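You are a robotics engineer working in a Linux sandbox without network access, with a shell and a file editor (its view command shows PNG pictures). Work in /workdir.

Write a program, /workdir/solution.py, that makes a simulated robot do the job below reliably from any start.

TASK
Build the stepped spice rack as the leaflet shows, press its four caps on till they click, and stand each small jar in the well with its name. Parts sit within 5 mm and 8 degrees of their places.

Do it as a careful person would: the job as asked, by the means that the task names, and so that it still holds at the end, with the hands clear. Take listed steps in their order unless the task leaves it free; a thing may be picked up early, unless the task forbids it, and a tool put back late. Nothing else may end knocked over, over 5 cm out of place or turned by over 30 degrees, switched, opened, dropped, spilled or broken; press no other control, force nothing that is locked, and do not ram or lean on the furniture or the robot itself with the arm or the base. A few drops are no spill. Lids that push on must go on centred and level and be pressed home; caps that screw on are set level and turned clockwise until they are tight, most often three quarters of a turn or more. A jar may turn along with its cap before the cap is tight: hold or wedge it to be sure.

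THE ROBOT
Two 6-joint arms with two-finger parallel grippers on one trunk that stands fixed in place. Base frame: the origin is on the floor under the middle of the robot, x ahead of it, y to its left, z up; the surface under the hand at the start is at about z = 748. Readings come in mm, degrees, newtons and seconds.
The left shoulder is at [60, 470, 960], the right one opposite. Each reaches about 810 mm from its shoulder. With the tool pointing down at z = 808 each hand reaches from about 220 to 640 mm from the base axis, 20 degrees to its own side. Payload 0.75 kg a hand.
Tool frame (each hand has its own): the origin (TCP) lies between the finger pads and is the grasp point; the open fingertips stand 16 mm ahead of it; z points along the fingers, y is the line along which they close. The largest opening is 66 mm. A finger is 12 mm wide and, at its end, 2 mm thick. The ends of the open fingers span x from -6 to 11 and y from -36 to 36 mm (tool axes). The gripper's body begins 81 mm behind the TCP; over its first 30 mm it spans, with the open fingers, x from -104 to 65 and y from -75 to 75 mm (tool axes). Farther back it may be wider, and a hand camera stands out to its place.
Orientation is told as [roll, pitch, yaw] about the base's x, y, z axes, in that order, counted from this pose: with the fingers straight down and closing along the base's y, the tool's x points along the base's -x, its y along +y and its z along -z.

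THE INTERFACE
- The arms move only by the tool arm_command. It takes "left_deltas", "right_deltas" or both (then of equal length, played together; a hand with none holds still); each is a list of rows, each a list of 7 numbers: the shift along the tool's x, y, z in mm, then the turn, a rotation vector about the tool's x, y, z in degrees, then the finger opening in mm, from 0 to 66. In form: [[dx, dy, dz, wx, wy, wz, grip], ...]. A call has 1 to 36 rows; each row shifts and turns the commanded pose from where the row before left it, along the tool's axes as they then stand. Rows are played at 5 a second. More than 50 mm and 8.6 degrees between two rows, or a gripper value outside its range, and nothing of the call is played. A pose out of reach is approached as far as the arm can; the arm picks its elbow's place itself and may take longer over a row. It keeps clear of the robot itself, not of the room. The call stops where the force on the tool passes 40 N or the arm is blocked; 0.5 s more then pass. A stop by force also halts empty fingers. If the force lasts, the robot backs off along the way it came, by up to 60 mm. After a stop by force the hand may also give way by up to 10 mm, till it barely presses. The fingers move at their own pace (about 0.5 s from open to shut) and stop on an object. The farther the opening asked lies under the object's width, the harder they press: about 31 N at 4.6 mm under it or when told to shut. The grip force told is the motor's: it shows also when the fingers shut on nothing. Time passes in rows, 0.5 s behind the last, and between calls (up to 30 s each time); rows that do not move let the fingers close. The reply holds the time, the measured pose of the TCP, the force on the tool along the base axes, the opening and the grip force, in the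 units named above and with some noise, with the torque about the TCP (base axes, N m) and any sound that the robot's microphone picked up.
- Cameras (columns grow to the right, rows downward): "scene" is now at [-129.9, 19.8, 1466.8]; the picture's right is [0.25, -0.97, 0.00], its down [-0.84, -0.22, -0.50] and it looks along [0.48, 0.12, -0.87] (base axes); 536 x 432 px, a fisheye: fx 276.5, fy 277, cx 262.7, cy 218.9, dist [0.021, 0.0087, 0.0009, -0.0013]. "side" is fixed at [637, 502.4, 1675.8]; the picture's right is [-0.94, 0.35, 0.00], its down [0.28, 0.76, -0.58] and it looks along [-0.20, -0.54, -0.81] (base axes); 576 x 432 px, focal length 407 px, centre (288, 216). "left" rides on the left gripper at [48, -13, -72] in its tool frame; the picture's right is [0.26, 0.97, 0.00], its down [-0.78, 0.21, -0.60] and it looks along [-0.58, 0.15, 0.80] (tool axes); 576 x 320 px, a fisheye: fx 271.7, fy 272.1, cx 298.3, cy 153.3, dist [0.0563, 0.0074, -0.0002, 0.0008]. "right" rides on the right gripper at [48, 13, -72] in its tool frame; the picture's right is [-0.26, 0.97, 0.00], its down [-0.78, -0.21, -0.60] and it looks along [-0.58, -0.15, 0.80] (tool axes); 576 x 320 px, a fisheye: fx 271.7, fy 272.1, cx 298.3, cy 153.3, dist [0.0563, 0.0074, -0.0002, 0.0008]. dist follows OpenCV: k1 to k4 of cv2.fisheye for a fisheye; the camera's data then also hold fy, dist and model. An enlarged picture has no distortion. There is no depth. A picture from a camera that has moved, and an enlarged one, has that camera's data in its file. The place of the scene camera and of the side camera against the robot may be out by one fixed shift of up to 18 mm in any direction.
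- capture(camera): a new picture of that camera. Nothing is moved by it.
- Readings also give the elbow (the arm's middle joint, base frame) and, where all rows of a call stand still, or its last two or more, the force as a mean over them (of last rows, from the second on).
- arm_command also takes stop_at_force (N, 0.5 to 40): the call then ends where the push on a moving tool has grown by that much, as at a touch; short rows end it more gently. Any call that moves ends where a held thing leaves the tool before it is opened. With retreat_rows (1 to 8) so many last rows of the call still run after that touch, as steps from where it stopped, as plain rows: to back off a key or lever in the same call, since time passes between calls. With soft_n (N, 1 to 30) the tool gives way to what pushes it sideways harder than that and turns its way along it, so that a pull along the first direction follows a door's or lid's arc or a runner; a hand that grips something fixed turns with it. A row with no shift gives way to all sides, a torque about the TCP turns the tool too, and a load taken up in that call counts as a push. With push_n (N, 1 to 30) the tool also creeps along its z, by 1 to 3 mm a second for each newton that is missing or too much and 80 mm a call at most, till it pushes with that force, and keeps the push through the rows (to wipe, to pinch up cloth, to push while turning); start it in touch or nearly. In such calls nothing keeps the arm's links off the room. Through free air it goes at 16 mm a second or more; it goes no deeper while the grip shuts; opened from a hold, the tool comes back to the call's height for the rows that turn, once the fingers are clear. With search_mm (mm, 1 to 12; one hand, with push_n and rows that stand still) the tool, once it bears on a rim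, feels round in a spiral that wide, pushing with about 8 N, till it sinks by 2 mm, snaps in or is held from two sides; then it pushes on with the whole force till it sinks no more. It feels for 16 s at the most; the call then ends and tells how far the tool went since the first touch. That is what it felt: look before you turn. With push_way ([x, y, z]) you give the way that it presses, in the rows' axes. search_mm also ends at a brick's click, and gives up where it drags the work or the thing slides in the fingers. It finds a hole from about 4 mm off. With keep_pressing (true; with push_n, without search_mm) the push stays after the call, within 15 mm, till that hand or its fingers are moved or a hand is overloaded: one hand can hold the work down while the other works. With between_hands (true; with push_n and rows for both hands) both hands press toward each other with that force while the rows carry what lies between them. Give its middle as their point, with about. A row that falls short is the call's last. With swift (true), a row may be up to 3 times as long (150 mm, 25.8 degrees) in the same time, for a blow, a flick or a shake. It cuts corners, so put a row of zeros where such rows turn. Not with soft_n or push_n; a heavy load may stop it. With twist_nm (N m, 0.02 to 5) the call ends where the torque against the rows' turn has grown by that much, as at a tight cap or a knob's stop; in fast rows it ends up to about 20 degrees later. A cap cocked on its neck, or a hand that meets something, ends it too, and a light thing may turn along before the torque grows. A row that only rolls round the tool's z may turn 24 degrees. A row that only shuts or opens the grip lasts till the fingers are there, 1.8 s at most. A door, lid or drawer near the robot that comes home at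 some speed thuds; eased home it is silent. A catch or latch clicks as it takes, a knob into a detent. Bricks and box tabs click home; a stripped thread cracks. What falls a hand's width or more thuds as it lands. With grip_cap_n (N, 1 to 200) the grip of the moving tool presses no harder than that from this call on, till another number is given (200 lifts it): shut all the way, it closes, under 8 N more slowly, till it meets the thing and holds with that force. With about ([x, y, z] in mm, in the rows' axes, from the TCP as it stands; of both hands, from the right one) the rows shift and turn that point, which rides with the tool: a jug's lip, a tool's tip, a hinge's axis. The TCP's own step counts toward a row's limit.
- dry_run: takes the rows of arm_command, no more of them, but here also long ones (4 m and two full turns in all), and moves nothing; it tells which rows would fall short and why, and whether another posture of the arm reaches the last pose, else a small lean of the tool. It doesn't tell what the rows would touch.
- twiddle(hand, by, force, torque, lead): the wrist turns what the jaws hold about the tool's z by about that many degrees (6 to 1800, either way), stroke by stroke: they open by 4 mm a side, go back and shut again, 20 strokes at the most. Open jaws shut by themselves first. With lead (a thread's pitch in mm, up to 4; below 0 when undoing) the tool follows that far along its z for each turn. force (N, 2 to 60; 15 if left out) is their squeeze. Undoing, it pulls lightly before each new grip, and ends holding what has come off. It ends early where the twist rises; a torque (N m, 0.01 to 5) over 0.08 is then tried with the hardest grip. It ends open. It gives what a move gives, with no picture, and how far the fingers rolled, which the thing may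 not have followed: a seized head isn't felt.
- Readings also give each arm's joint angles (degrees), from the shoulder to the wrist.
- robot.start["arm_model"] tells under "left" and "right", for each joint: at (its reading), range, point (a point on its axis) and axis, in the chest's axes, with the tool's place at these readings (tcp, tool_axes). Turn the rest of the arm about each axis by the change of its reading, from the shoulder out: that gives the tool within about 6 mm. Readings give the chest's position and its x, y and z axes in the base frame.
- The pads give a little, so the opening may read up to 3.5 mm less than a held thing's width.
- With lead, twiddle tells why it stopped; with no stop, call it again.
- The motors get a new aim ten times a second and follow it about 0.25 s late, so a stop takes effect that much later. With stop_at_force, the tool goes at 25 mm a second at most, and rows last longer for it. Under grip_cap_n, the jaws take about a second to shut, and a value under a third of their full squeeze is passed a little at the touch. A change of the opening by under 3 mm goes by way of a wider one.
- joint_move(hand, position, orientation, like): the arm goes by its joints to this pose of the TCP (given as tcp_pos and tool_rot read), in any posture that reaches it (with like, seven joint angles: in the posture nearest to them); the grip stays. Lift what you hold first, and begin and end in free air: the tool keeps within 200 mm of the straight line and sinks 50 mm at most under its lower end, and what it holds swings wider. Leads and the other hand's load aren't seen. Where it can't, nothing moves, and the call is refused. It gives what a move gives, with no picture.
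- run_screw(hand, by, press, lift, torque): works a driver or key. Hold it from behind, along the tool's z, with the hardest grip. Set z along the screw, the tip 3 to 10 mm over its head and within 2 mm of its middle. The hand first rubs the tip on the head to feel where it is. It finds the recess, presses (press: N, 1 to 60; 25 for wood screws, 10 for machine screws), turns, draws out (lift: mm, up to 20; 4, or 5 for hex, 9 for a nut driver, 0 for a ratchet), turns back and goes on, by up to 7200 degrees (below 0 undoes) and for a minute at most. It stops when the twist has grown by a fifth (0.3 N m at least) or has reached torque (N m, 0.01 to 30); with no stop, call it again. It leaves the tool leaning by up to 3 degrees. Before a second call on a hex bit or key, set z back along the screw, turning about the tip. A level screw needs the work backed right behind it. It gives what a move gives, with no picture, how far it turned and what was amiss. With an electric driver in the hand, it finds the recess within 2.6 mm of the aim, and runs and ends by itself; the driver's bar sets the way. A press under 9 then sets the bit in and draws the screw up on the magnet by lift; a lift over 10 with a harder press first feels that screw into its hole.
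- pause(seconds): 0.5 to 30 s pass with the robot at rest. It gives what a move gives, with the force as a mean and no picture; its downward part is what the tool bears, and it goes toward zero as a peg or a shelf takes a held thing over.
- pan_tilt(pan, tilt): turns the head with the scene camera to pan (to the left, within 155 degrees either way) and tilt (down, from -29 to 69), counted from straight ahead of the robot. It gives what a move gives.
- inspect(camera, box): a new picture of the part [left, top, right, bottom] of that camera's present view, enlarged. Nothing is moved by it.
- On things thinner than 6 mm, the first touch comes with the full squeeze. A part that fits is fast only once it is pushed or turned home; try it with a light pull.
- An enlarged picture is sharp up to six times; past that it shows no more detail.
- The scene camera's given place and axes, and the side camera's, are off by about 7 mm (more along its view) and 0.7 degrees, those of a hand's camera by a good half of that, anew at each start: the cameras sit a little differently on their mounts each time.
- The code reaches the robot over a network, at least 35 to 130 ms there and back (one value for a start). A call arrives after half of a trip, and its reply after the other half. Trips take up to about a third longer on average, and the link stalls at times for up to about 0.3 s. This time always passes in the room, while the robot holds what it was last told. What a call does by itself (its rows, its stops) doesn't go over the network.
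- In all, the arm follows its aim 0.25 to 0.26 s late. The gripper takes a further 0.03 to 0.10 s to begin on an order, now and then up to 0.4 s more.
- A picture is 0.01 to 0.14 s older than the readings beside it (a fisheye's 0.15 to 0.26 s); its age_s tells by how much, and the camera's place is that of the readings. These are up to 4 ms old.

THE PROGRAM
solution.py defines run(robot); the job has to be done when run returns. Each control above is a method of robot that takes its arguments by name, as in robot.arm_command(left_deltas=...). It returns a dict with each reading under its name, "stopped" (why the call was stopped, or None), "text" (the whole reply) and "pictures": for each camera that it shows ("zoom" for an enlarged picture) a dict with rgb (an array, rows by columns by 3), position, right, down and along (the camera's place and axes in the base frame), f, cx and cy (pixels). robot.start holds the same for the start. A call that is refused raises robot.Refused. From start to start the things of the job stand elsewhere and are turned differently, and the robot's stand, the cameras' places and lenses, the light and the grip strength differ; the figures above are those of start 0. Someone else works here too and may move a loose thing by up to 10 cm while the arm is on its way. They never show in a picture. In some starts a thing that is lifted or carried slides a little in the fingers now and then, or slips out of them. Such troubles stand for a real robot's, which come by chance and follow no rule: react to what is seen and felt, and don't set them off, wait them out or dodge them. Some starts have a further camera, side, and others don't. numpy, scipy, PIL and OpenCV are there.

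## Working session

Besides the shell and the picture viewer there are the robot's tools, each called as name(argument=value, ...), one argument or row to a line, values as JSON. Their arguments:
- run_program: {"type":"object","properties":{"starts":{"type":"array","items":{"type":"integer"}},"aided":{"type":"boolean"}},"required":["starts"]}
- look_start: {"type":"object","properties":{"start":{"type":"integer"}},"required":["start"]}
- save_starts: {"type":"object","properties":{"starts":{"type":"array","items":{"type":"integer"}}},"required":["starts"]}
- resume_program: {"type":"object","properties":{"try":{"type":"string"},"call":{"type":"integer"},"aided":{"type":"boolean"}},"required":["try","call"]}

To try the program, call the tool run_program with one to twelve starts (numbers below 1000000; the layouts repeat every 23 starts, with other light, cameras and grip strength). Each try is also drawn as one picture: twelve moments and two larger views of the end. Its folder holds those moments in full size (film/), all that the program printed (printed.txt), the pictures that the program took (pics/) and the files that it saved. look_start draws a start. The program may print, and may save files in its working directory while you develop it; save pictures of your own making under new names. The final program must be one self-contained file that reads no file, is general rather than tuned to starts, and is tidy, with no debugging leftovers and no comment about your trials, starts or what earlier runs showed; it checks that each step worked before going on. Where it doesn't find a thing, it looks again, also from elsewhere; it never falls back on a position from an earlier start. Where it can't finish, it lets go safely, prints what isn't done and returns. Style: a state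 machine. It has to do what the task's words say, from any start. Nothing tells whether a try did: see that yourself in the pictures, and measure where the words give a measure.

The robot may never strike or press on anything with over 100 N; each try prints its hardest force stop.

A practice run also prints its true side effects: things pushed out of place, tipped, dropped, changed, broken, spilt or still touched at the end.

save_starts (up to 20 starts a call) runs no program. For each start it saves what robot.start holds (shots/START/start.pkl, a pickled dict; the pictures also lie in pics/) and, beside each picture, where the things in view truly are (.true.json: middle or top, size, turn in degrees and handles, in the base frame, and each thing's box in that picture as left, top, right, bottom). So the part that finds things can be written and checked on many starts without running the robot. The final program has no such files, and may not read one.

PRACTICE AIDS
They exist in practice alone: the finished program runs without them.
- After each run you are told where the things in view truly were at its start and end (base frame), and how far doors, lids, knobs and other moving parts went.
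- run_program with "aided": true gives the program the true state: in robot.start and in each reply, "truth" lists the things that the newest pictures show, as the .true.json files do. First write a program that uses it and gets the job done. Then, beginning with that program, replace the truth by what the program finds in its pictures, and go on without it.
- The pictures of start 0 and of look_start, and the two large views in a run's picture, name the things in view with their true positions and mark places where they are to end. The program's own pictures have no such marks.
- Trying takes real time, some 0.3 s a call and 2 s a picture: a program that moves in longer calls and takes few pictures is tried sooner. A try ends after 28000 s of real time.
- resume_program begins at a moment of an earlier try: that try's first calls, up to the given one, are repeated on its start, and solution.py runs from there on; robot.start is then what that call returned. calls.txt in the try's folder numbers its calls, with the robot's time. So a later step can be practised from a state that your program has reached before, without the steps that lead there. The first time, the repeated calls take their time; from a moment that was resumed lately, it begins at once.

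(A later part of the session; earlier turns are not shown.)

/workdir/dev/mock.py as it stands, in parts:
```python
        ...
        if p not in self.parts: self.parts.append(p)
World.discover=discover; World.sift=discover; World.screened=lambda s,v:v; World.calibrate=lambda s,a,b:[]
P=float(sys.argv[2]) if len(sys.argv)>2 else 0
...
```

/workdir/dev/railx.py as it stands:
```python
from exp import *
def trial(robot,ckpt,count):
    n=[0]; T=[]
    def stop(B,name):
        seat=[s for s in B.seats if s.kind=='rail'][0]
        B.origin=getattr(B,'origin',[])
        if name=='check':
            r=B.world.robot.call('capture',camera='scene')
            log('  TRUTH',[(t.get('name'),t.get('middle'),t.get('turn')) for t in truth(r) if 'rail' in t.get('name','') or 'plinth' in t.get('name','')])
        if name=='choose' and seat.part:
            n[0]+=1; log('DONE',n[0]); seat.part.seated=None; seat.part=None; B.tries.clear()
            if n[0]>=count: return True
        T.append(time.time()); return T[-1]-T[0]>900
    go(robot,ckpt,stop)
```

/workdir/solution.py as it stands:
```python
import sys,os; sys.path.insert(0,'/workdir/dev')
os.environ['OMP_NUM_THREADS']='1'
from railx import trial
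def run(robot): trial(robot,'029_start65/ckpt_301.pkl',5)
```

```bash
cd /workdir/dev; cat parts/p70_planning.py; cat exp.py
```

```text
# ----------------------------------------------------------------------------------------------
# Planning: where there is room, how a part can be held, and by which transfers it gets home
# ----------------------------------------------------------------------------------------------

JOINT_LOW = np.array([-120.0, -70.0, 15.0, -160.0, 8.0, -168.0])
JOINT_HIGH = np.array([150.0, 69.0, 160.0, 160.0, 120.0, 168.0])
HOVER = {"side": 35.0, "shelf": 35.0, "rail": 35.0, "jar": 35.0, "cap": 30.0}
BERTH = 5.0
HAND_POINTS = np.vstack([box_points(low, high, 22.0) for low, high in HAND_BOXES])


def strain(q):
    """How awkward a posture is: 0 is easy, 3 is barely usable, infinite is out of reach."""
    spare = np.minimum(q - JOINT_LOW, JOINT_HIGH - q)
    cost = (np.maximum(1.0 - spare / (25.0, 20.0, 30.0, 30.0, 22.0, 20.0), 0.0) ** 2).sum(axis=-1)
    return np.where((spare > 0.0).all(axis=-1), 6.0 * cost, np.inf)


def body_points(shape, pitch=8.0):
    """Points on the solids of a shape."""
    points = [box_points(low, high, pitch) for low, high in shape.boxes]
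    return np.vstack(points + shape.corners())


def surroundings(shape, frame, margin):
    """The room around a shape at a pose, as a thing to keep clear of."""
    low, high = shape.bounds()
    return Part("room", frame, shape=Shape().box(low - margin, high + margin))


class Terrain:
    """The height of whatever stands on the bench, for keeping the hand clear of it."""

    STEP, LOW, HIGH = 2.0, np.array([60.0, -800.0]), np.array([1100.0, 800.0])

    def __init__(self, parts, floor=TABLE_TOP, berth=0.0):
        """Loose parts count as wider by the berth."""
        self.height = np.full(self.cells(self.HIGH), floor, np.float32)
        around = berth * np.array([about_z(angle)[:, 0] for angle in range(0, 360, 45)])[:, None]
        solids = [np.vstack(place(part.frame, corners) + around * part.loose)
                  for part in parts for corners in part.shape.corners()]
        for corners in sorted(solids, key=lambda points: points[:, 2].max()):
            outline = cv2.convexHull(self.cells(corners)[:, ::-1].astype(np.int32))
            cv2.fillConvexPoly(self.height, outline, max(float(corners[:, 2].max()), floor))
        self.widened = {}

    def cells(self, points):
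        return np.rint((points[..., :2] - self.LOW) / self.STEP).astype(int)

    def level(self, points, margin):
        """The greatest height within a margin around each point."""
        if margin not in self.widened:
            size = 2 * round(margin / self.STEP) + 1
            brush = cv2.getStructuringElement(cv2.MORPH_ELLIPSE, (size, size))
            self.widened[margin] = cv2.dilate(self.height, brush)
        cells = np.clip(self.cells(points), 0, np.array(self.height.shape) - 1)
        return self.widened[margin][cells[..., 0], cells[..., 1]]

    def gap(self, frames, points, margin):
        """For each frame, the least height of its points over the things within a margin."""
        world = points @ frames[:, :3, :3].transpose(0, 2, 1) + frames[:, None, :3, 3]
        return (world[..., 2] - self.level(world, margin)).min(axis=1)

    def finger_gap(self, tools, opening, margin):
        depths = (0, 5, 10, 16, 23, 31, 40, 50, 62, 76, 92)
        return self.gap(tools, finger_points(opening, depths, 4).reshape(-1, 3), margin)

    def opening(self, tool, width):
        """The widest of a few openings around a width at which the fingers touch nothing."""
        for spare, margin in ((16.0, 6.0), (12.0, 4.0), (9.0, 2.0), (7.0, 0.0)):
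            if self.finger_gap(tool[None], min(width + spare, FULL_OPENING), margin)[0] > -0.5:
                return min(width + spare, FULL_OPENING)
        return width + 5.0

    def arm_gap(self, arm, q, tools, margin):
        """As gap, for the gripper's body and the forearm."""
        wrists = tools[:, :3, 3] - WRIST_TO_TCP * tools[:, :3, 2]
        forearm = np.linspace(wrists, arm.linkage.elbow(q), 7)
        below = forearm[..., 2] - LINK_RADIUS - self.level(forearm, LINK_RADIUS)
        return np.minimum(self.gap(tools, HAND_POINTS, margin), below.min(axis=0))


class Grasp:
    """The tool's pose in a part's frame, the width between the fingers, and how poor it is."""

    def __init__(self, tool, width, cost):
        self.tool, self.width, self.cost = tool, width, cost

    @classmethod
    def at(cls, point, axes, depth, width, cost):
        """The grasp whose fingertips reach a depth beyond a point."""
        return cls(pose(point, axes) @ pose(depth * UP - FINGERTIP), width, cost)


def grasps_for(kind):
    """All ways to hold a part; the fingers always close across its own vertical."""
    found = []
    for tilt in [*range(-30, 61, 10)] + [64] * (kind == "jar"):
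        lean, dip = (tilt / 45.0) ** 2 + (tilt < 0) * 0.8, 5.7 * abs(math.sin(math.radians(tilt)))
        if kind == "side":
            holds = ((15, 42, 0.0), (38, 50, 0.6), (-2, 56, 0.6), (63, 70, 2.0))
            found += [Grasp.at((x, 0, z), tool_axes(heading, tilt), 0.0, 10.0, lean + cost)
                      for heading in (0, 180) for x, z, cost in holds]
        elif kind == "shelf":
            found += [Grasp.at((0, y, 1.5 + dip), tool_axes(heading, tilt), 0.0, 56.0,
                               lean + (y / 75.0) ** 2 + (y / 62.0) ** 6)
                      for heading in (-90, 90) for y in range(-80, 81, 20)]
        elif kind == "rail":
            found += [Grasp.at((0, end * y, 4.0 + dip), tool_axes(heading, tilt), 0.0, 10.0,
                               lean + ((y - 70.0) / 20.0) ** 2)
                      for heading in (-90, 90) for end in (-1, 1) for y in (60, 75, 90, 100)]
        elif kind == "jar":
            found.append(Grasp.at((0, 0, 62), tool_axes(0, tilt), 6.0, 2 * JAR_RADIUS, lean))
        else:
            found += [Grasp.at((x, 0, 10.5 + abs(x) / 2), tool_axes(0, tilt), 5.0, 2 * CAP_RADIUS,
                               lean + abs(x)) for x in (0, -3, 3)]
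    for tilt in (*range(-150, -29, 15), *range(30, 151, 15)):
        if kind == "jar":
            found.append(Grasp.at((0, 0, 42), tool_axes(0, tilt), 8.0, 2 * JAR_RADIUS, 1.5))
        elif kind == "cap":
            found.append(Grasp.at((0, 0, 8.5), tool_axes(0, tilt), 3.0, 2 * CAP_RADIUS, 2.0))
    return [grasp for grasp in found
            if SHAPES[kind].distance(place(grasp.tool, HAND_POINTS)).min() > 9.0]


GRASPS = {kind: grasps_for(kind) for kind in HOVER}
TOUCHES = [Grasp.at(-np.clip(tilt / 3, -5, 5) * tool_axes(0, tilt)[:, 0], tool_axes(0, tilt), 0.0,
                    0.0, (tilt / 30.0) ** 2) for tilt in range(-30, 51, 10)]
SYMMETRIES = {kind: np.array([flat_pose(0, 0, 0, turn) for turn in range(0, 360, step)])
              for kind, step in (("side", 360), ("shelf", 360), ("rail", 180), ("jar", 10),
                                 ("cap", 15))}


class Transfer:
    """One arm takes a part at one pose and puts it down at another."""

    def __init__(self, arm, grasp, start, end, final, cost):
        self.arm, self.grasp, self.start, self.end = arm, grasp, start, end
        self.final, self.cost = final, cost


class Planner:
    """Finds the cheapest chain of transfers for one part, by way of free places on the bench."""

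    TRANSFER, CARE, HOPE, LONGEST = 5.0, 2.0, 0.6, 4

    def __init__(self, arms, part, others, grasps=None, berth=0.0):
        self.arms, self.part, self.others = arms, part, others
        self.board = next(other for other in others if other.kind == "board")
        self.terrain = Terrain(others, berth=berth)
        self.grasps = grasps or GRASPS[part.kind]

    def rate(self, arm, frame):
        """The cost of holding the part at this pose: a row for each symmetry, a column a grasp."""
        kind = self.part.kind
        tools = (frame @ SYMMETRIES[kind])[:, None] @ np.array([g.tool for g in self.grasps])
        cost = np.full(tools.shape[:2], np.inf)
        usable = (tools[..., 2, 2] < -0.42) & (np.abs(tools[..., 2, 1]) < 0.3)
        tools = tools[usable]
        q = arm.calibration.rough_joints(tools)
        raised = arm.calibration.rough_joints(pose(HOVER[kind] * UP) @ tools)
        costs = strain(q) + 0.25 * strain(raised) + 4.0 * tools[:, 2, 1] ** 2
        usable[usable] = reached = np.isfinite(costs)
        tools, q, costs = tools[reached], q[reached], costs[reached]
        if len(tools):
            opening, terrain = self.grasps[0].width + 4.0, self.terrain
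            costs[terrain.finger_gap(tools, opening, 0.0) < -0.5] = np.inf
            costs[terrain.arm_gap(arm, q, tools, 8.0) < 4.0] = np.inf
            for margin in (2.0, 4.0, 8.0):
                costs += 3.0 / margin * (terrain.finger_gap(tools, opening, margin) < -0.5)
            cost[usable] = costs + 1.0 * (terrain.arm_gap(arm, q, tools, 18.0) < 10.0)
        return cost

    def easiest(self, frames):
        """The easiest way to have a hand on the part at one of these poses, or None."""
        best = None
        own = np.array([grasp.cost for grasp in self.grasps])
        for (rank, frame), arm in itertools.product(enumerate(frames), self.arms):
            if best and best.cost < 0.02 * rank:
                break
            costs = self.rate(arm, frame) + own + 0.02 * rank
            spin, grasp = np.unravel_index(costs.argmin(), costs.shape)
            if costs.min() < (best.cost if best else np.inf):
                spun = frame @ SYMMETRIES[self.part.kind][spin]
                best = Transfer(arm, self.grasps[grasp], spun, spun, False, costs.min())
        return best

    def free_places(self, reserved=()):
        """Poses in which the part would rest on the board or the table with room around it."""
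        kind = self.part.kind
        rests = [flat_pose(0, 0, 0, yaw) for yaw in ([0] if self.part.round else range(0, 360, 30))]
        pitch = 25.0 if self.part.round else 40.0
        if self.part.round and not self.part.upright:
            low, high = self.part.shape.bounds()
            lying = pose((-high[2] / 2, 0, high[0]), rotation((0, 90, 0)))
            rests += [flat_pose(0, 0, 0, yaw) @ lying for yaw in range(0, 360, 45)]
            pitch = 55.0
        ticks = [np.arange(*ends, pitch) for ends in zip(TABLE_LOW + 25.0, TABLE_HIGH - 25.0)]
        spots = place(self.board.frame, [(x, y, 0.0) for x, y in itertools.product(*ticks)])
        spots[:, 2] = level_under(self.board, spots)
        frames = np.array([shifted(rest, spot) for spot in spots for rest in rests])
        points = body_points(self.part.shape, 12.0)
        world = points @ frames[:, :3, :3].transpose(0, 2, 1) + frames[:, None, :3, 3]
        floor = world[..., 2].min(axis=1, keepdims=True)
        local = place(inverse(self.board.frame), world)[..., :2]
        free = ((local > TABLE_LOW + 10.0) & (local < TABLE_HIGH - 10.0)).all(axis=(1, 2))
        free &= (Terrain([*self.others, *reserved]).level(world, 8.0) < floor + 2.5).all(axis=1)
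        borne = level_under(self.board, world) > floor - 2.5
        free &= borne.mean(axis=1) > (0.99 if kind != "shelf" else 0.8)
        return list(frames[free])

    def put_down(self, known):
        """A transfer to a known or a near place, which ends before the fingers touch down."""
        grasp = self.grasps[0]
        tips = place(grasp.tool, finger_points(grasp.width, (0.0, 16.0), 4).reshape(-1, 3))
        places = known + sorted(self.free_places(),
                                key=lambda frame: length(frame[:3, 3] - self.part.position))
        lowest = [place(frame, tips)[:, 2].min() - level_under(self.board, frame[:3, 3])
                  for frame in places]
        return self.easiest([shifted(frame, max(1.0 - height, 0.0) * UP)
                             for frame, height in zip(places, lowest)])

    def route(self, goal=None, reserved=()):
        """Transfers to the goal, or without one to any free place; None if there are none."""
        places = [self.part.frame] + ([goal] if goal is not None else [])
        rated = {}
        if goal is not None:
            direct = self.cheapest(places, rated, True)
            if direct and direct[0].cost < 2 * self.TRANSFER + 3.0:
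                return direct
        places += self.free_places(reserved)
        return self.cheapest(places, rated, goal is not None) if len(places) > 1 else None

    def cheapest(self, places, rated, to_goal):
        """Shortest paths over hoped-for costs, which are worked out as paths come to use them."""
        own = np.array([grasp.cost for grasp in self.grasps])
        spots = np.array([place(frame, self.part.shape.middle) for frame in places])
        costs = np.empty((len(self.arms), len(places), len(own)))
        for hand, arm in enumerate(self.arms):
            away = np.linalg.norm(spots - arm.linkage.shoulder, axis=1)
            hope = self.HOPE + np.maximum(away - 560.0, 0.0) / 60.0
            costs[hand] = np.where(away > 900.0, np.inf, hope)[:, None]
        ends = [1] if to_goal else range(1, len(places))
        detour = np.linalg.norm(spots[:, None] - spots[:1 + to_goal], axis=2).sum(axis=1) / 400.0
        detour[:1 + to_goal] = 0.0
        known, wanted = set(), set(itertools.product(range(len(self.arms)), (0, ends[0])))
        while True:
            for hand, spot in wanted:
                if (hand, spot) not in rated:
                    care = self.CARE if to_goal and spot == 1 else 1.0
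                    rated[hand, spot] = care * self.rate(self.arms[hand], places[spot])
                costs[hand, spot] = rated[hand, spot].min(axis=0)
            best = np.r_[0.0, np.full(len(places) - 1, np.inf)]
            legs, finishes = [], []
            for _ in range(self.LONGEST):
                taken = best[:, None] + costs
                holding = taken.min(axis=1) + own + self.TRANSFER
                put = (holding[:, None] + costs).transpose(1, 0, 2).reshape(len(places), -1)
                legs.append((taken.argmin(axis=1), put.argmin(axis=1)))
                best = put.min(axis=1) + detour
                finishes.append(best[ends])
            count, end = np.unravel_index(np.argmin(finishes), np.shape(finishes))
            total, spot, steps = finishes[count][end], ends[end], []
            if not np.isfinite(total):
                return None
            for sources, choices in legs[count::-1]:
                hand, grasp = divmod(choices[spot], len(own))
                steps.insert(0, (hand, grasp, sources[hand, grasp], spot))
                spot = sources[hand, grasp]
            known.update(wanted)
            wanted = {(hand, spot) for hand, _, *stops in steps for spot in stops} - known
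            if not wanted:
                break
        symmetries = SYMMETRIES[self.part.kind]
        return [Transfer(self.arms[hand], self.grasps[grasp],
                         *(places[spot] @ symmetries[rated[hand, spot][:, grasp].argmin()]
                           for spot in (start, end)), to_goal and end == 1, total)
                for hand, grasp, start, end in steps]
"""dev helpers for experiments"""
from viz import *
import lib,time,os
START=int(os.getcwd().split('start')[-1]) if 'start' in os.getcwd() else 0
if 'start' in os.getcwd(): LOGFILE[0]=open('log.txt','w')
def truth(r):
    t=r.get('truth') or []; return t['things'] if isinstance(t,dict) else t
N=[0]
def shown(self,fit):
    N[0]+=1; cv2.imwrite('fit%03d.jpg'%N[0],np.hstack([np.pad(i,((0,(536 if len(fit.views)>1 else len(i))-len(i)),(0,0),(0,0))) for i in [draw(v,fit.bodies) for v in fit.views]]))
    f=lambda t:'('+' '.join('%.1f'%x for x in t).replace('-0.0','0').replace('0.0','0')+')'
    log('   look %d sup %.2f %d'%(N[0],*fit.support()),*['| cam '+f(u.twist) if isinstance(u.members[0],View) else '| %s %.2f %d w%.2f %s'%(u.members[0].name,*fit.support(*u.members),fit.weakest(u),f(u.twist)) for u in fit.unknowns if len(u.members)>1 or not isinstance(u.members[0],View)])
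World.shown=shown
def rel(A,B):
    D=inverse(A)@B; return np.r_[D[:3,3],rotation_vector(D[:3,:3])]
CUR=[None,0]
class Replay:
    '''offline robot: plays back the replies of a run (or only its pictures)'''
    Refused=KeyError
    def __init__(s,run):
        s.dir='/workdir/runs/'+run; s.R={}; s.start=None
        import glob
        ns=[int(l.split()[0]) for l in open(s.dir+'/calls.txt') if 'capture' in l or 'inspect' in l]
        ps=sorted(glob.glob(s.dir+'/pics/*.png'),key=lambda p:int(p.split('/')[-1].split('_')[0])); s.P=dict(zip(ns[::-1],ps[::-1]))
        try:
            o=open(s.dir+'/replies.pkl','rb')
            while True: n,k,kw,r=pickle.load(o); s.R[n]=k,r
        except (EOFError,FileNotFoundError): pass
    def __getattr__(s,k):
        import glob,json
        def f(**kw):
            n=CUR[1]; k0,r=s.R.get(n,(k,{'text':'','pictures':{}}))
            assert k0==k,(n,k0,k)
            for p in [s.P[n]] if n in s.P else []:
                c=p[:-4].split('_')[-1]
                if c not in r['pictures']:
                    j=json.load(open(p[:-4]+'.json')); r['pictures'][c]=j
                r['pictures'][c]['rgb']=cv2.imread(p)[:,:,::-1]
            return r
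        return f
def replay(run,call):
    import sys
    sys.modules['__main__'].Refused=KeyError; os.chdir('/workdir/v'); LOGFILE[0]=sys.stdout; attach(Replay(run)); World.PICTURE_DELAY=0
    return load('%s/ckpt_%d.pkl'%(run,call))
class Proxy:
    def __getattr__(s,k):
        if k.startswith('__'): raise AttributeError(k)
        v=getattr(CUR[0],k)
        if k in('start','Refused'): return v
        def f(*a,**kw):
            CUR[1]+=1; r=v(*a,**kw)
            if not isinstance(CUR[0],Replay):
                with open('replies.pkl','ab') as o: pickle.dump((CUR[1],k,kw,{**r,'pictures':{c:{a:b for a,b in p.items() if a!='rgb'} for c,p in r.get('pictures',{}).items()}}),o)
            if r.get('stopped'): log('   STOP',k,r['stopped'])
            for line in r['text'].split('\n'):
                if 'sound' in line.lower() or 'heard' in line.lower(): log('   TEXT',line[:200])
            return r
        return f
def attach(robot): CUR[0]=robot; return Proxy()
def save(X,tag,quiet=False): pickle.dump((X,CUR[1],N[0]),open('ckpt_%s.pkl'%tag,'wb'))
def load(path):
    X,CUR[1],N[0]=pickle.load(open('/workdir/runs/'+path,'rb'))
    for p in X[0].world.parts: p.shape=SHAPES[p.kind]
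    return X
def _gs(self):
    d=dict(self.__dict__); d.pop('tone',None); d.pop('reply',None); return d
def _ss(self,d):
    self.__dict__.update(d); self.tone=cv2.GaussianBlur(self.rgb.astype(np.float32)+24.0,(0,0),0.7)
View.__getstate__=_gs; View.__setstate__=_ss
T0=time.time()
def checkpoint(self,state):
    state=getattr(state,"func",state)
    t=self.world.arms[0].reply.get('time_s',0),self.world.arms[1].reply.get('time_s',0)
    if state.__name__ in ('choose','recover','search'):
        save((self,state.__name__),str(CUR[1]),quiet=True)
    log('[%s call %d t %.0f cpu %.0f real %.0f]'%(state.__name__,CUR[1],max(t),time.process_time(),time.time()-T0))
    if STOP[0] and STOP[0](self,state.__name__): raise SystemExit
STOP=[None]
Builder.checkpoint=checkpoint
def go(robot,ckpt=None,stop=None):
    robot=attach(robot); cv2.setNumThreads(1); STOP[0]=stop
    if ckpt:
        B,name=load(ckpt); B.tries.clear()
    else: B,name=Builder(robot),'survey'
    try: B.run(getattr(B,name))
    except SystemExit: pass
    except Exception:
        import traceback; log(traceback.format_exc()); print(traceback.format_exc()[-300:])
```

```bash
cd /workdir/dev; cat parts/p50_arm.py parts/p45_gripper.py
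```

```text
# ----------------------------------------------------------------------------------------------
# Arms: calibration against what the hand camera sees, and moves that allow for sag and friction
# ----------------------------------------------------------------------------------------------

ROWS_PER_CALL = 36


class Bumped(Exception):
    """A move was stopped before its end."""


class Listener:
    """Passes calls on to the robot, and counts the sounds that its replies report."""

    def __init__(self, robot):
        self.start, self.Refused = robot.start, robot.Refused
        self.robot, self.sounds = robot, collections.Counter()

    def call(self, control, **arguments):
        reply = getattr(self.robot, control)(**arguments)
        for heard in re.findall(r"heard:(.*)", reply["text"]):
            self.sounds.update(re.findall(r"[a-z]+", heard))
        return reply


class Calibration:
    """Maps an arm's joint readings to where its tool and its camera truly are."""

    JOINTS, BASE, SAG, MOUNT = slice(0, 6), slice(6, 12), slice(12, 18), slice(18, 24)
    PRIOR = np.array([1.2, 2.0, 2.0, 2.5, 2.5, 2.5, 10.0, 10.0, 4.0, 0.3, 0.3, 0.5,
                      1e-3, 0.06, 0.1, 0.6, 0.6, 1e-3, 3.5, 3.5, 3.5, 0.45, 0.45, 0.45])
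    NOISE = np.diag(np.array([0.45, 0.45, 0.45, 0.12, 0.12, 0.12]) ** 2)

    def __init__(self, linkage, mount):
        self.linkage, self.mount = linkage, mount
        self.values = np.zeros(len(self.PRIOR))
        self.covariance = np.diag(self.PRIOR**2)
        self.sightings = []
        self.local = np.zeros(6)

    @property
    def shoulder(self):
        return self.linkage.shoulder + self.values[self.BASE][:3]

    def offsets(self, q):
        return self.values[self.JOINTS] + self.values[self.SAG] * self.linkage.weight(q)

    def modelled(self, q):
        return nudged(self.linkage.forward(q + self.offsets(q)), self.values[self.BASE],
                      self.linkage.shoulder)

    def tool(self, q):
        return nudged(self.modelled(q), self.local)

    def camera(self, tool):
        return tool @ nudged(self.mount, self.values[self.MOUNT])

    def rough_joints(self, tools):
        """Joint angles for many poses at once, without the small terms."""
        base = nudged(np.eye(4), self.values[self.BASE], self.linkage.shoulder)
        return self.linkage.solve(inverse(base) @ tools) - self.values[self.JOINTS]

    def joints(self, tool):
        """The readings at which the tool is at this pose; NaN if it is out of reach."""
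        q = self.rough_joints(nudged(tool, -self.local))
        return q - self.values[self.SAG] * self.linkage.weight(q)

    def slope(self, q):
        """The camera's modelled pose, and its twist for a unit of each value."""
        tool = self.modelled(q)
        camera = self.camera(tool)
        joints = self.linkage.jacobian(q + self.offsets(q), camera[:3, 3])
        base = np.eye(6)
        base[:3, 3:] = np.radians(np.cross(np.eye(3), camera[:3, 3] - self.linkage.shoulder)).T
        return camera, np.hstack([joints, base, joints * self.linkage.weight(q),
                                  np.kron(np.eye(2), tool[:3, :3])])

    def doubt(self, q):
        """Covariance of the camera's pose at these readings."""
        slope = self.slope(q)[1]
        return slope @ self.covariance @ slope.T + 2.0 * self.NOISE

    def learn(self, q, camera, information):
        """Adds a measured camera pose and fits all values anew."""
        weight = np.linalg.inv(np.linalg.inv(information + 1e-6 * np.eye(6)) + self.NOISE)
        self.sightings.append((q, camera, weight))
        del self.sightings[12:-24]
        for _ in range(2):
            normal, push = np.diag(self.PRIOR**-2), -self.values / self.PRIOR**2
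            for readings, seen, weight in self.sightings:
                expected, slope = self.slope(readings)
                miss = twist_between(expected, seen)
                if len(self.sightings) > 4:
                    weight = weight / math.sqrt(1.0 + miss @ weight @ miss / 20.0)
                normal += slope.T @ weight @ slope
                push += slope.T @ weight @ miss
            self.covariance = np.linalg.inv(normal)
            self.values = self.values + self.covariance @ push
        tool = camera @ inverse(self.camera(np.eye(4)))
        self.local = twist_between(self.modelled(q), tool)


class Arm:
    """One arm with its gripper. Poses are true ones, in the frame of the head camera's survey."""

    GIVE = np.array([0.14, 0.14, 0.13, 0.55, 0.45, 0.55])
    FRICTION = np.array([0.17, 0.10, 0.37, 0.15, 0.15, 0.15])
    LOADED_FRICTION = np.array([0.0, 0.09, 0.0, 0.0, 0.0, 0.0])

    def __init__(self, robot, hand):
        self.robot, self.hand = robot, hand
        self.side = 1.0 if hand == "left" else -1.0
        shoulder = np.add(robot.start["arm_model"][hand]["point"][1], robot.start["chest position"])
        self.linkage = Linkage(shoulder, hand == "left")
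        self.read(robot.start)
        self.aim = self.reading
        self.opening = FULL_OPENING
        self.held, self.grasp = None, None
        told = View(robot.start["pictures"][hand]).told
        self.calibration = Calibration(self.linkage, inverse(self.reading) @ told)
        self.parking = self.linkage.solve(pose((150.0, 720.0 * self.side, 1100.0),
                                               tool_axes(60.0 * self.side)))

    def read(self, reply):
        turn = Rotation.from_euler("xyz", reply[self.hand + "_tool_rot"], degrees=True)
        self.reading = pose(reply[self.hand + "_tcp_pos"], turn.as_matrix() @ FINGERS_DOWN)
        self.q = self.linkage.solve(self.reading)
        self.width = reply[self.hand + "_width"]
        self.force = np.array(reply[self.hand + "_wrist_force"])
        self.reply = reply

    @property
    def tool(self):
        return self.calibration.tool(self.q)

    @property
    def load(self):
        """The pose of the held part."""
        return self.tool @ inverse(self.grasp)

    @property
    def idle(self):
        """The command under which the arm stays where it is and pushes on nothing."""
        return self.linkage.forward(self.q + self.lead(self.q, np.zeros(6)))

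    @property
    def parked(self):
        return np.abs(self.q - self.parking).max() < 8.0

    def effort(self, tool, point):
        """Ranks tool poses by their strain, and like ones by how far from the camera a point is."""
        return strain(self.calibration.joints(tool)) + 0.002 * place(inverse(tool), point)[0]

    def screens(self):
        """The arm as bodies that hide things from other cameras, each with a margin."""
        points = self.linkage.chain(self.q)[1]
        found = [(Body(gripper_shape(self.width, HAND_BOXES), self.tool), 3.0)]
        for start, end in zip(points[1:3], points[2:4]):
            axes = Rotation.align_vectors(end - start, UP)[0].as_matrix()
            link = Shape().drum(0, 0, LINK_RADIUS, -40.0, length(end - start) + 40.0)
            found.append((Body(link, pose(start, axes)), 10.0))
        return found

    def yielding(self, q, force, point=None):
        """How far the joints give way to a force on the tool."""
        return self.GIVE * np.degrees(force @ self.linkage.jacobian(q, point)[:3]) / 1000.0

    def lead(self, q, way):
        """How far the command must run ahead of joints that move this way."""
        weight = self.linkage.weight(q)
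        friction = self.FRICTION + self.LOADED_FRICTION * np.abs(weight)
        lead = np.sign(way) * friction - self.GIVE * weight
        if self.held:
            middle = place(self.linkage.forward(q) @ inverse(self.grasp), self.held.shape.middle)
            lead += self.yielding(q, WEIGHTS[self.held.kind] * UP, middle)
        return lead

    def swing(self, q):
        """A move by the joints through free air; unlike rows, it leaves no drift in the command."""
        aim = self.linkage.forward(q + self.lead(q, q - self.q))
        angles = Rotation.from_matrix(aim[:3, :3] @ FINGERS_DOWN).as_euler("xyz", degrees=True)
        try:
            self.read(self.robot.call("joint_move", hand=self.hand, position=aim[:3, 3].tolist(),
                                      orientation=angles.tolist(),
                                      like=np.insert(q, 2, 0.0).tolist()))
        except self.robot.Refused:
            log("   REFUSED", __import__('sys').exc_info()[1])
            return self.travel([q])
        self.aim = self.idle if self.reply["stopped"] else aim
        if self.reply["stopped"]:
            raise Bumped(self.reply["stopped"])

    def rows(self, aims):
        """The rows that lead the command through these poses, split where a step is too long."""
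        rows = []
        for aim in aims:
            twist = twist_between(self.aim, aim)
            count = math.ceil(max(length(twist[:3]) / 49.0, length(twist[3:]) / 8.4, 1e-6))
            for stop in [nudged(self.aim, twist * k / count) for k in range(1, count)] + [aim]:
                step = inverse(self.aim) @ stop
                rows.append([*step[:3, 3].tolist(), *rotation_vector(step[:3, :3]).tolist(),
                             float(self.opening)])
                self.aim = stop
        return rows

    def aims(self, path, push):
        """The commands that lead the joints along a path while the tool pushes (N, world axes)."""
        if not np.isfinite(path).all():
            raise Bumped("out of reach")
        q, lead, aims = self.q, self.linkage.solve(self.aim) - self.q, []
        friction = lead - self.lead(q, np.zeros(6))
        for target, force in zip(path, np.broadcast_to(push, (len(path), 3))):
            give = self.yielding(target, force)
            way = np.where(np.abs(target - q) < 0.02, target - q + give, target - q)
            lead = self.lead(target, np.zeros(6))
            most = self.lead(target, np.ones(6)) - lead
            friction = np.clip(friction + 2.0 * most * way / 0.16, -most, most)
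            aims.append(self.linkage.forward(target + lead + friction + give))
            q = target
        return aims

    def play(self, aims):
        send({self: self.rows(aims)})

    def follow(self, path, push=0.0):
        """Moves through joint readings, a row each."""
        self.play(self.aims(path, push))

    def relax(self):
        """Sets the command so that the hand pushes on nothing."""
        self.play([self.idle])

    def travel(self, stations):
        """Rows along straight lines in joint space, easing in and out."""
        fine = np.vstack([self.crossing(a, b) for a, b in zip([self.q, *stations], stations)])
        tools = np.array([self.linkage.forward(q) for q in fine])
        steps = np.abs(np.diff(tools, axis=0))
        effort = np.maximum(np.linalg.norm(steps[:, :3, 3], axis=1) / 42.0,
                            np.linalg.norm(steps[:, :3, :3], axis=(1, 2)) / 0.18)
        effort = np.r_[0.0, np.cumsum(effort + 1e-9)]
        rows = math.ceil(effort[-1]) + 2
        pace = np.minimum(np.minimum(np.arange(rows), np.arange(rows)[::-1]) + 1.0, 3.0)
        marks = effort[-1] * np.cumsum(pace) / pace.sum()
        self.follow(np.array([np.interp(marks, effort, joint) for joint in fine.T]).T)

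    def crossing(self, start, end, laps=None):
        """Postures between two: straight in the joints, or, with laps given, with the load level.

        The level way turns the tool about the vertical, the short way round or with a lap more.
        """
        path = np.linspace(start, end, math.ceil(np.abs(end - start).max() / 3.0) + 2)
        if laps is None:
            return path
        tools = np.array([self.linkage.forward(q) for q in path])
        first, last = tools[0, :3, :3], tools[-1, :3, :3]
        turn = wrap(yaw_of(last[:, 1:]) - yaw_of(first[:, 1:]))
        turn -= laps * math.copysign(360.0, turn)
        rest = rotation_vector(about_z(-turn) @ last @ first.T)
        for tool, share in zip(tools, np.linspace(0.0, 1.0, len(tools))):
            axes = about_z(share * turn) @ rotation(share * rest) @ first
            tool[:] = pose(tool[:3, 3] + WRIST_TO_TCP * (axes[:, 2] - tool[:3, 2]), axes)
        path = self.linkage.solve(tools)
        smooth = np.abs(np.diff(path, axis=0)).max() < 20.0
        return path if smooth and np.isfinite(strain(path[2:-2])).all() else None

    def lifted(self, tool, rise):
        """The posture with the tool this much higher, drawn in where the reach would not do."""
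        wrist = place(tool, -WRIST_TO_TCP * UP) - self.calibration.shoulder
        reach = max(length(wrist), 598.0 - rise / 30.0)
        excess = length(wrist[:2]) - math.sqrt(max(reach**2 - (wrist[2] + rise) ** 2, 0.0))
        inward = -max(excess, 0.0) * unit(wrist * (1, 1, 0))
        return self.calibration.joints(shifted(tool, rise * UP + inward))

    def column(self, tool, first, last):
        """Moves straight up or down between two heights over a pose, slowly near the pose."""
        marks = np.linspace(math.sqrt(first + 4.0), math.sqrt(last + 4.0),
                            math.ceil(abs(last - first) / 10.0) + 2)[1:] ** 2 - 4.0
        self.follow(np.array([self.lifted(tool, rise) for rise in marks]))

    def go(self, tool):
        """A short move through free air."""
        q = self.calibration.joints(tool)
        if not np.isfinite(q).all():
            raise Bumped("out of reach")
        self.swing(q)

    def path(self, tools):
        return np.array([self.calibration.joints(tool) for tool in tools])

    def slide(self, tools, push=0.0):
        """A move in touch with things, a row for each tool pose."""
        self.follow(self.path(tools), push)

    def lean(self, tool, push):
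        """Pushes (N, world axes) on what the tool touches at this pose."""
        q = self.calibration.joints(tool)
        give = self.yielding(q, push)
        self.play([self.linkage.forward(q + self.lead(q, give) + give)] * 2)

    def grip(self, opening):
        self.opening = opening
        self.play([self.aim])


def send(rows):
    """Plays the rows of one arm, or as many rows of each arm together."""
    robot, count = next(iter(rows)).robot, min(map(len, rows.values()))
    for first in range(0, count, ROWS_PER_CALL):
        reply = robot.call("arm_command", **{arm.hand + "_deltas": own[first:first + ROWS_PER_CALL]
                                             for arm, own in rows.items()})
        for arm in rows:
            arm.read(reply)
            arm.aim = arm.idle if reply["stopped"] else arm.aim
        if reply["stopped"]:
            raise Bumped(reply["stopped"])


# ----------------------------------------------------------------------------------------------
# The gripper's form, in tool axes
# ----------------------------------------------------------------------------------------------

FULL_OPENING = 66.0
FINGERTIP = np.array([4.5, 0.0, 16.5])
LINK_RADIUS = 45.0
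FINGER_SECTIONS = np.array([  # depth behind the tip, x from, x to, y from, y to
    (0.0, -1.0, 10.5, 0.0, 2.0), (16.0, -6.5, 13.0, 0.0, 8.2), (45.0, -17.0, 18.0, 0.0, 20.0),
    (64.0, -25.0, 30.0, 0.0, 27.0), (92.0, -25.0, 30.0, 0.0, 27.0)])
HAND_BOXES = (((-36, -75, -112), (30, 75, -77)), ((28, -32, -100), (66, 32, -67)),
              ((-114, -25, -140), (-60, 25, -86)), ((-62, -25, -130), (-30, 25, -90)),
              ((-40, -40, -240), (40, 40, -112)))


def finger_points(opening, depths, across=2):
    """Points around both fingers at these depths behind the tips: (finger, depth, point, xyz)."""
    depths = np.asarray(depths, float)
    x0, x1, y0, y1 = (np.interp(depths, FINGER_SECTIONS[:, 0], column)
                      for column in FINGER_SECTIONS.T[1:])
    points = np.array([[np.c_[x, side * (opening / 2 + y), FINGERTIP[2] - depths]
                        for x in np.linspace(x0, x1, across) for y in (y0, y1)]
                       for side in (1, -1)])
    return points.transpose(0, 2, 1, 3)


def box_points(low, high, pitch):
    """Points about pitch apart on the faces of a box."""
    ticks = [np.linspace(a, b, math.ceil((b - a) / pitch) + 1) for a, b in zip(low, high)]
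    grid = np.stack(np.meshgrid(*ticks), axis=-1).reshape(-1, 3)
    return grid[((grid == low) | (grid == high)).any(axis=1)]


def gripper_shape(opening, boxes):
    shape = Shape()
    for finger in finger_points(opening, FINGER_SECTIONS[:, 0]):
        for near, far in zip(finger, finger[1:]):
            shape.hull(np.vstack([near, far]))
    for low, high in boxes:
        shape.box(low, high, outlined=False)
    return shape
```

```bash
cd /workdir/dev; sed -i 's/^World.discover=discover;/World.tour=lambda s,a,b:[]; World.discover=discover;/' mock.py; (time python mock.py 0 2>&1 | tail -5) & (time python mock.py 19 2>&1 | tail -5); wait
```

```text
The rack is built and filled.
323
The rack is built and filled.
266
real	0m18.806s
user	0m18.170s
sys	0m0.257s

real	0m19.454s
user	0m18.357s
sys	0m0.596s
```

```bash
cd /workdir/dev; cat parts/p57_finder.py; cat build.py
```

```text
# ----------------------------------------------------------------------------------------------
# Finding and naming the parts
# ----------------------------------------------------------------------------------------------

BENCH_LOW, BENCH_HIGH = np.array([200.0, -680.0]), np.array([850.0, 680.0])
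TABLE_LOW, TABLE_HIGH = np.array([-200.0, -610.0]), np.array([380.0, 610.0])
PALETTE = {"salt": (203, 199, 209), "paprika": (134, 37, 31), "dill": (80, 113, 53),
           "turmeric": (196, 160, 31), "pepper": (39, 36, 36), "cinnamon": (91, 54, 35),
           "poppy": (65, 91, 129), "curry": (183, 100, 29), "sumac": (85, 42, 75),
           "rose": (205, 133, 152)}
WELLS = {"light shelf": ("salt", "paprika", "dill", "turmeric", "pepper"),
         "dark shelf": ("cinnamon", "poppy", "curry", "sumac", "rose")}
STOCK = {"plinth": ["plinth"], "leaflet": ["leaflet"], "shelf": list(WELLS), "rail": ["rail"],
         "side": ["side"] * 2, "jar": list(PALETTE), "cap": ["cap"] * 4}


def disc(radius, count=40):
    """Points spread evenly over a disc in the x-y plane."""
    number = np.arange(count) + 0.5
    return radius * np.sqrt(number / count)[:, None] * np.c_[np.cos(2.4 * number),
                                                             np.sin(2.4 * number), 0.0 * number]


def colour_at(views, points, bodies, percentile=50):
    """The median colour of the points in the view that sees most of them, or None."""
    seen, view = max(((v.sees(points, bodies, -1.0), v) for v in views), key=lambda s: s[0].sum())
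    if seen.sum() < 4:
        return None
    return np.percentile(view.sample(view.rgb, view.project(points[seen])), percentile, axis=0)


def colour_gap(colour, expected):
    """Squared difference of hue and, more leniently, of brightness; about 1 for a fair match."""
    gap = np.log((np.asarray(colour) + 12.0) / (np.asarray(expected) + 12.0))
    return ((gap - gap.mean()) ** 2).sum() / 0.15**2 + gap.mean() ** 2 / 0.45**2


def resting_poses(kind):
    """The ways in which a part may rest at x = y = 0 on the board."""
    def turned(rest, first, last, step):
        return [flat_pose(0, 0, BOARD_TOP, yaw) @ rest for yaw in np.arange(first, last, step)]

    def on_side(radius, height):
        return pose((-height / 2, 0, radius), rotation((0, 90, 0)))

    upright = np.eye(4)
    if kind == "shelf":
        return [rest for roll in (-9, 0, 9)
                for rest in turned(pose((0, 0, -abs(roll) / 3), rotation((0, roll, 0))), 0, 180, 3)]
    if kind == "rail":
        return turned(upright, 0, 180, 2)
    if kind == "jar":
        return turned(upright, 0, 1, 1) + turned(on_side(JAR_RADIUS, JAR_HEIGHT), 0, 360, 7.5)
    if kind == "cap":
        return turned(upright, 0, 1, 1) + turned(on_side(CAP_RADIUS, CAP_HEIGHT), 0, 360, 30)
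    if kind == "side":
        return turned(upright, 0, 360, 4)
    return turned(upright, -30, 30, 1.5)


def other_rests(part, upended=False):
    """The poses in which a cap would rest at the same spot; all of them look much alike."""
    if part.kind != "cap":
        return []
    rests = resting_poses("cap")
    rests += [rests[0] @ pose(CAP_HEIGHT * UP, FINGERS_DOWN)] * upended
    return [shifted(rest, (*part.middle[:2], part.lowest - BOARD_TOP)) for rest in rests]


def level_under(board, point):
    """Height of the board or the table at a point."""
    inside = (np.abs(place(inverse(board.frame), point)[..., :2]) < BOARD_HALF).all(axis=-1)
    return np.where(inside, BOARD_TOP, TABLE_TOP)


def find_board(views):
    """Finds the board and the plinth, and sets the views' camera right by their known sizes."""
    plan, found = Plan(views, BENCH_LOW, BENCH_HIGH), []
    for kind, yaws in (("plinth", np.arange(-15, 16, 1.5)), ("board", np.arange(-8, 8.1, 0.5))):
        rises = [found[0].position[2]] if found else BOARD_TOP + np.arange(-18.0, 31.0, 6.0)
        rests = [flat_pose(0, 0, z, yaw) for z in rises for yaw in yaws]
        found.append(Part(kind, plan.search(SHAPES[kind], rests, (330, -220), (720, 220), 1,
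                                            pieces=80)[0]))
    for thing in found + views:
        thing.frame = shifted(thing.frame, (0, 0, BOARD_TOP - rises[0]))
    unknowns = [Unknown(views, spread(6.0, 0.6))]
    unknowns += [Unknown(part, spread((5, 5, 0), (0, 0, 0.7))) for part in found]
    fit = Fit(views, found, unknowns).run(4000)
    return found[1] if min(fit.support(part)[0] for part in found) > 0.4 else None


def label_contrast(view, frame, parts):
    """How much brighter the middle of the plinth's face toward -x is than the rest, or None."""
    middle, ends = (place(frame, [(-88.5, way * y, z) for y in ys for way in (1, -1)
                                  for z in (4, 7, 10, 13, 16)])
                    for ys in (range(2, 46, 4), range(60, 150, 10)))
    label, plain = colour_at([view], middle, parts, 70), colour_at([view], ends, parts)
    bottom, top = view.project(place(frame, [(-88, 0, 0), (-88, 0, PLINTH_HEIGHT)]))
    if label is None or plain is None or length(top - bottom) < 10.0:
        return None
    return math.log((label[1] + 2.0) / (plain[1] + 2.0))


class Finder:
    """Looks for parts that are not yet known, in pictures taken from one place."""

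    ENOUGH = {"plinth": 0.65, "leaflet": 0.45, "side": 0.62, "shelf": 0.7, "rail": 0.65,
              "jar": 0.55, "cap": 0.5}

    def __init__(self, views, known, witnesses=(), low=BENCH_LOW, high=BENCH_HIGH):
        self.views = list(views) + [view for view in witnesses if view not in views]
        self.known = list(known)
        self.board = next(part for part in known if part.kind == "board")
        self.low = np.maximum(low, self.board.position[:2] + TABLE_LOW)
        self.high = np.minimum(high, self.board.position[:2] + TABLE_HIGH)
        self.plan = Plan(views, self.low - 160.0, self.high + 160.0)
        for part in known:
            if part is not self.board:
                self.cover(part)

    def cover(self, part):
        """Small and printed parts are blanked out, lest their edges be taken for another part."""
        self.plan.cover(part, wholly=part.kind in ("leaflet", "shelf", "jar", "cap"))

    def seeing(self, part):
        corners = place(part.frame, np.vstack(part.shape.corners()))
        return [view for view in self.views if view.inside(view.project(corners), -20.0).any()
                and length(part.middle - view.position) < 2.0 * view.focal[0]]

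    def settle(self, part):
        """Fits a part's pose to the pictures; tells how well its outline is borne out."""
        views = self.seeing(part)
        if not views:
            return 0.0
        if part.kind == "shelf":
            along_ray = np.r_[10.0 * unit(part.middle - self.plan.eye), 0.0, 0.0, 0.0]
            scatter = np.c_[own_spread(part.frame, 3.0, (1.5, 5.0, 1.0)), along_ray]
        elif part.kind == "rail":
            scatter = own_spread(part.frame, (2.5, 10.0, 0.5), (0.0, 0.0, 1.2))
        elif part.kind == "side":
            scatter = own_spread(part.frame, (2.5, 3.5, 0.5), (2.0, 0.0, 1.2))
        else:
            scatter = part.doubt((2.5, 2.5, 0.5), (0.0, 0.0, 6.0 if part.round else 1.2))[1]
        fit = Fit(views, [part], [Unknown(part, scatter, part.middle)], self.known)
        share, count = fit.run(0 if part.round else 300).support()
        if part.kind == "shelf" and share > 0.5:
            self.bring_to_rest(part)
            fit = Fit(views, [part], [Unknown(part, scatter[:, :6] / 2, part.middle)], self.known)
            share, count = fit.run(0).support()
        return share * count / (count + 3.0)

    def bring_to_rest(self, part):
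        """Slides a part along the line of sight until it touches the board or the table."""
        ray = (part.middle - self.plan.eye) / (self.plan.eye[2] - part.middle[2])
        for _ in range(3):
            points = place(part.frame, box_points(*part.shape.bounds(), 7.0))
            gap = np.percentile(points[:, 2] - level_under(self.board, points), 1.0)
            part.frame = shifted(part.frame, 0.8 * gap * ray)

    def colour(self, part, points, hidden_by_itself=True):
        bodies = self.known + [part] * hidden_by_itself
        return colour_at(self.views, place(part.frame, points), bodies)

    def facing(self, part, radius, heights):
        """Points on the wall of a round part that face the camera."""
        eye = place(inverse(part.frame), self.plan.eye)
        angles = math.atan2(eye[1], eye[0]) + np.linspace(-0.6, 0.6, 5)
        return np.array([(radius * math.cos(a), radius * math.sin(a), z)
                         for a in angles for z in heights])

    def misfits(self, part):
        """For each name that the part might have, how badly its colours fit; 1 is fair."""
        if part.kind == "cap":
            colour = self.colour(part, self.facing(part, CAP_RADIUS, (4, 7, 10, 13)))
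            return {} if colour is None else {"cap": colour_gap(np.maximum(colour, 28), (28,) * 3)}
        if part.kind == "jar":
            gain, glare = (0.36, 6.0) if part.upright else (0.45, 20.0)
            seen = [(self.colour(part, self.facing(part, 19.0, range(8, 45, 8))), gain, glare)]
            if part.upright:
                seen.append((self.colour(part, disc(15.0) + (0, 0, JAR_HEIGHT)), 1.0, 0.0))
            seen = [entry for entry in seen if entry[0] is not None]
            return {name: np.mean([colour_gap(colour, gain * np.array(tint) + glare)
                                   for colour, gain, glare in seen])
                    for name, tint in PALETTE.items() if seen}
        if part.kind == "shelf":
            return self.read_wells(part)
        return {part.kind: 0.0}

    def read_wells(self, shelf):
        """Tells the shelves apart by their labels, and turns the first name to the left."""
        colours = [self.colour(shelf, disc(12.0) + (0, well * WELL_PITCH, SHELF_THICKNESS))
                   for well in range(2, -3, -1)]
        seen = [well for well, colour in enumerate(colours) if colour is not None]
        if len(seen) < 3:
            return {}
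        found = np.array([colours[well] for well in seen])
        found = (found - found.mean(axis=1, keepdims=True) * 0.6)
        options = []
        for (name, wells), way in itertools.product(WELLS.items(), (1, -1)):
            printed = np.array([PALETTE[spice] for spice in wells[::way]], float)[seen]
            printed = (printed - printed.mean(axis=1, keepdims=True) * 0.6)
            likeness = unit((found - found.mean(axis=0)).ravel()) @ unit(
                (printed - printed.mean(axis=0)).ravel())
            options.append((likeness, name, way))
        likeness, name, way = max(options)
        if way < 0:
            shelf.frame = shelf.frame @ flat_pose(0, 0, 0, 180)
        return {name: (1.0 - likeness) / 0.15}

    def candidates(self, kind, count):
        """Parts of a kind wherever the edges suggest one, on the board or on the table."""
        low = self.low + (kind == "leaflet") * np.array([2 * BOARD_HALF[0], 0.0])
        pitch, pieces = (3.0, 24) if kind in ("jar", "cap") else (4.0, 50)
        frames = self.plan.search(SHAPES[kind], resting_poses(kind), low, self.high, count, pitch,
                                  pieces)
        return [part for frame in frames for part in self.levels(kind, frame)]

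    def levels(self, kind, frame):
        """The parts, on the board or on the table, that look like one at this pose."""
        found = Part(kind, frame)
        if kind == "cap" and not found.upright:
            yield from self.levels(kind, other_rests(found)[0])
        ray = (frame[:3, 3] - self.plan.eye) / (self.plan.eye[2] - frame[2, 3])
        for level in (BOARD_TOP, TABLE_TOP):
            rise = level - (found.lowest if kind != "shelf" else frame[2, 3])
            part = Part(kind, shifted(frame, -rise * ray))
            ground = level_under(self.board, part.middle + disc(5.0 if part.round else 8.0, 8))
            if level == ground.max() or (level in ground and not part.round):
                yield part

    def merit(self, part, names):
        share = self.settle(part) - 0.6 * max(0.7 - self.plan.open_share(part), 0.0)
        if share < 0.35 or any(part.overlaps(other) for other in self.known):
            return 0.0
        part.misfits = self.misfits(part)
        misfit = min([value for name, value in part.misfits.items() if name in names], default=50)
        part.why = share, misfit  # DEV
        unlikely = part.kind == "cap" and not part.upright
        return share - 0.05 * max(misfit - 1.5, 0.0) - 0.1 * unlikely

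    def choose(self, candidates, names, stricter=0.0):
        """Takes the best candidates that agree with each other, up to one for each name."""
        found, rated = [], [(self.merit(part, names), part) for part in candidates]
        while rated and len(found) < len(names):
            merit, part = max(rated, key=lambda entry: entry[0])
            part.merit = merit  # DEV
            if merit < self.ENOUGH[part.kind] + stricter:
                break
            found.append(part)
            self.known.append(part)
            self.cover(part)
            rated = [(self.merit(other, names) if length(other.middle - part.middle) < 130.0
                      else merit, other) for merit, other in rated
                     if merit > 0.0 and other is not part]
        self.rest = sorted(rated, key=lambda e: -e[0])[:2]  # DEV
        if found:
            costs = [[part.misfits.get(name, 50.0) for name in names] for part in found]
            for row, column in zip(*linear_sum_assignment(np.sqrt(costs))):
                found[row].name = names[column]
        return found

    def find(self, kind, names):
        """The parts of a kind; if caps are lacking, likely spots are tried in every rest."""
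        candidates = self.candidates(kind, 12 + 5 * len(names))
        found = self.choose(candidates, names)
        if kind == "cap" and len(found) < len(names):
            likely = sorted((part for part in candidates if part not in found),
                            key=lambda part: -self.merit(part, names))[:4]
            twins = [Part(kind, frame) for part in likely for frame in other_rests(part)]
            found += self.choose(twins, names[len(found):], 0.1)
        return found
"""parts -> /workdir/solution.py (or the path given), without the development lines"""
import ast,glob,re,sys
HEAD='''"""Builds the stepped spice rack as its leaflet shows, and stands each jar in its well.

The head camera finds the parts, and the hand cameras measure each part and its seat from close by,
calibrating the arms as they go. A planner picks the hand, the hold and any hand-over. The state
machine at the end of the file fetches, mounts and checks one part after another.
"""

'''
text='\n\n'.join(open(f).read().strip('\n')+'\n' for f in sorted(glob.glob('/workdir/dev/parts/p*.py')))
text=''.join(l for l in text.splitlines(True) if not l.rstrip().endswith('# DEV'))
lines=text.split('\n'); drop=set()
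for node in ast.walk(ast.parse(text)):
    if isinstance(node,ast.Expr) and isinstance(node.value,ast.Call) and getattr(node.value.func,'id','')=='log':
        drop|=set(range(node.lineno-1,node.end_lineno))
text='\n'.join(l for i,l in enumerate(lines) if i not in drop)
text=re.sub(r'\n{4,}','\n\n\n',text); text=re.sub(r'\n\n\n(    )',r'\n\n\1',text)
text=HEAD+text
ast.parse(text); assert not re.search(r'(?<![\w.])log\(',text) and 'DEV' not in text
out=sys.argv[1] if len(sys.argv)>1 else '/workdir/solution.py'
open(out,'w').write(text)
print(out,text.count('\n'),'lines; long:',[i+1 for i,l in enumerate(text.split('\n')) if len(l)>100])
```

```bash
cd /workdir; python dev/build.py; python -m pyflakes solution.py 2>&1 | head; cp -r dev/parts dev/parts_031
```

```text
/workdir/solution.py 2872 lines; long: []
python3.13: No module named pyflakes
```

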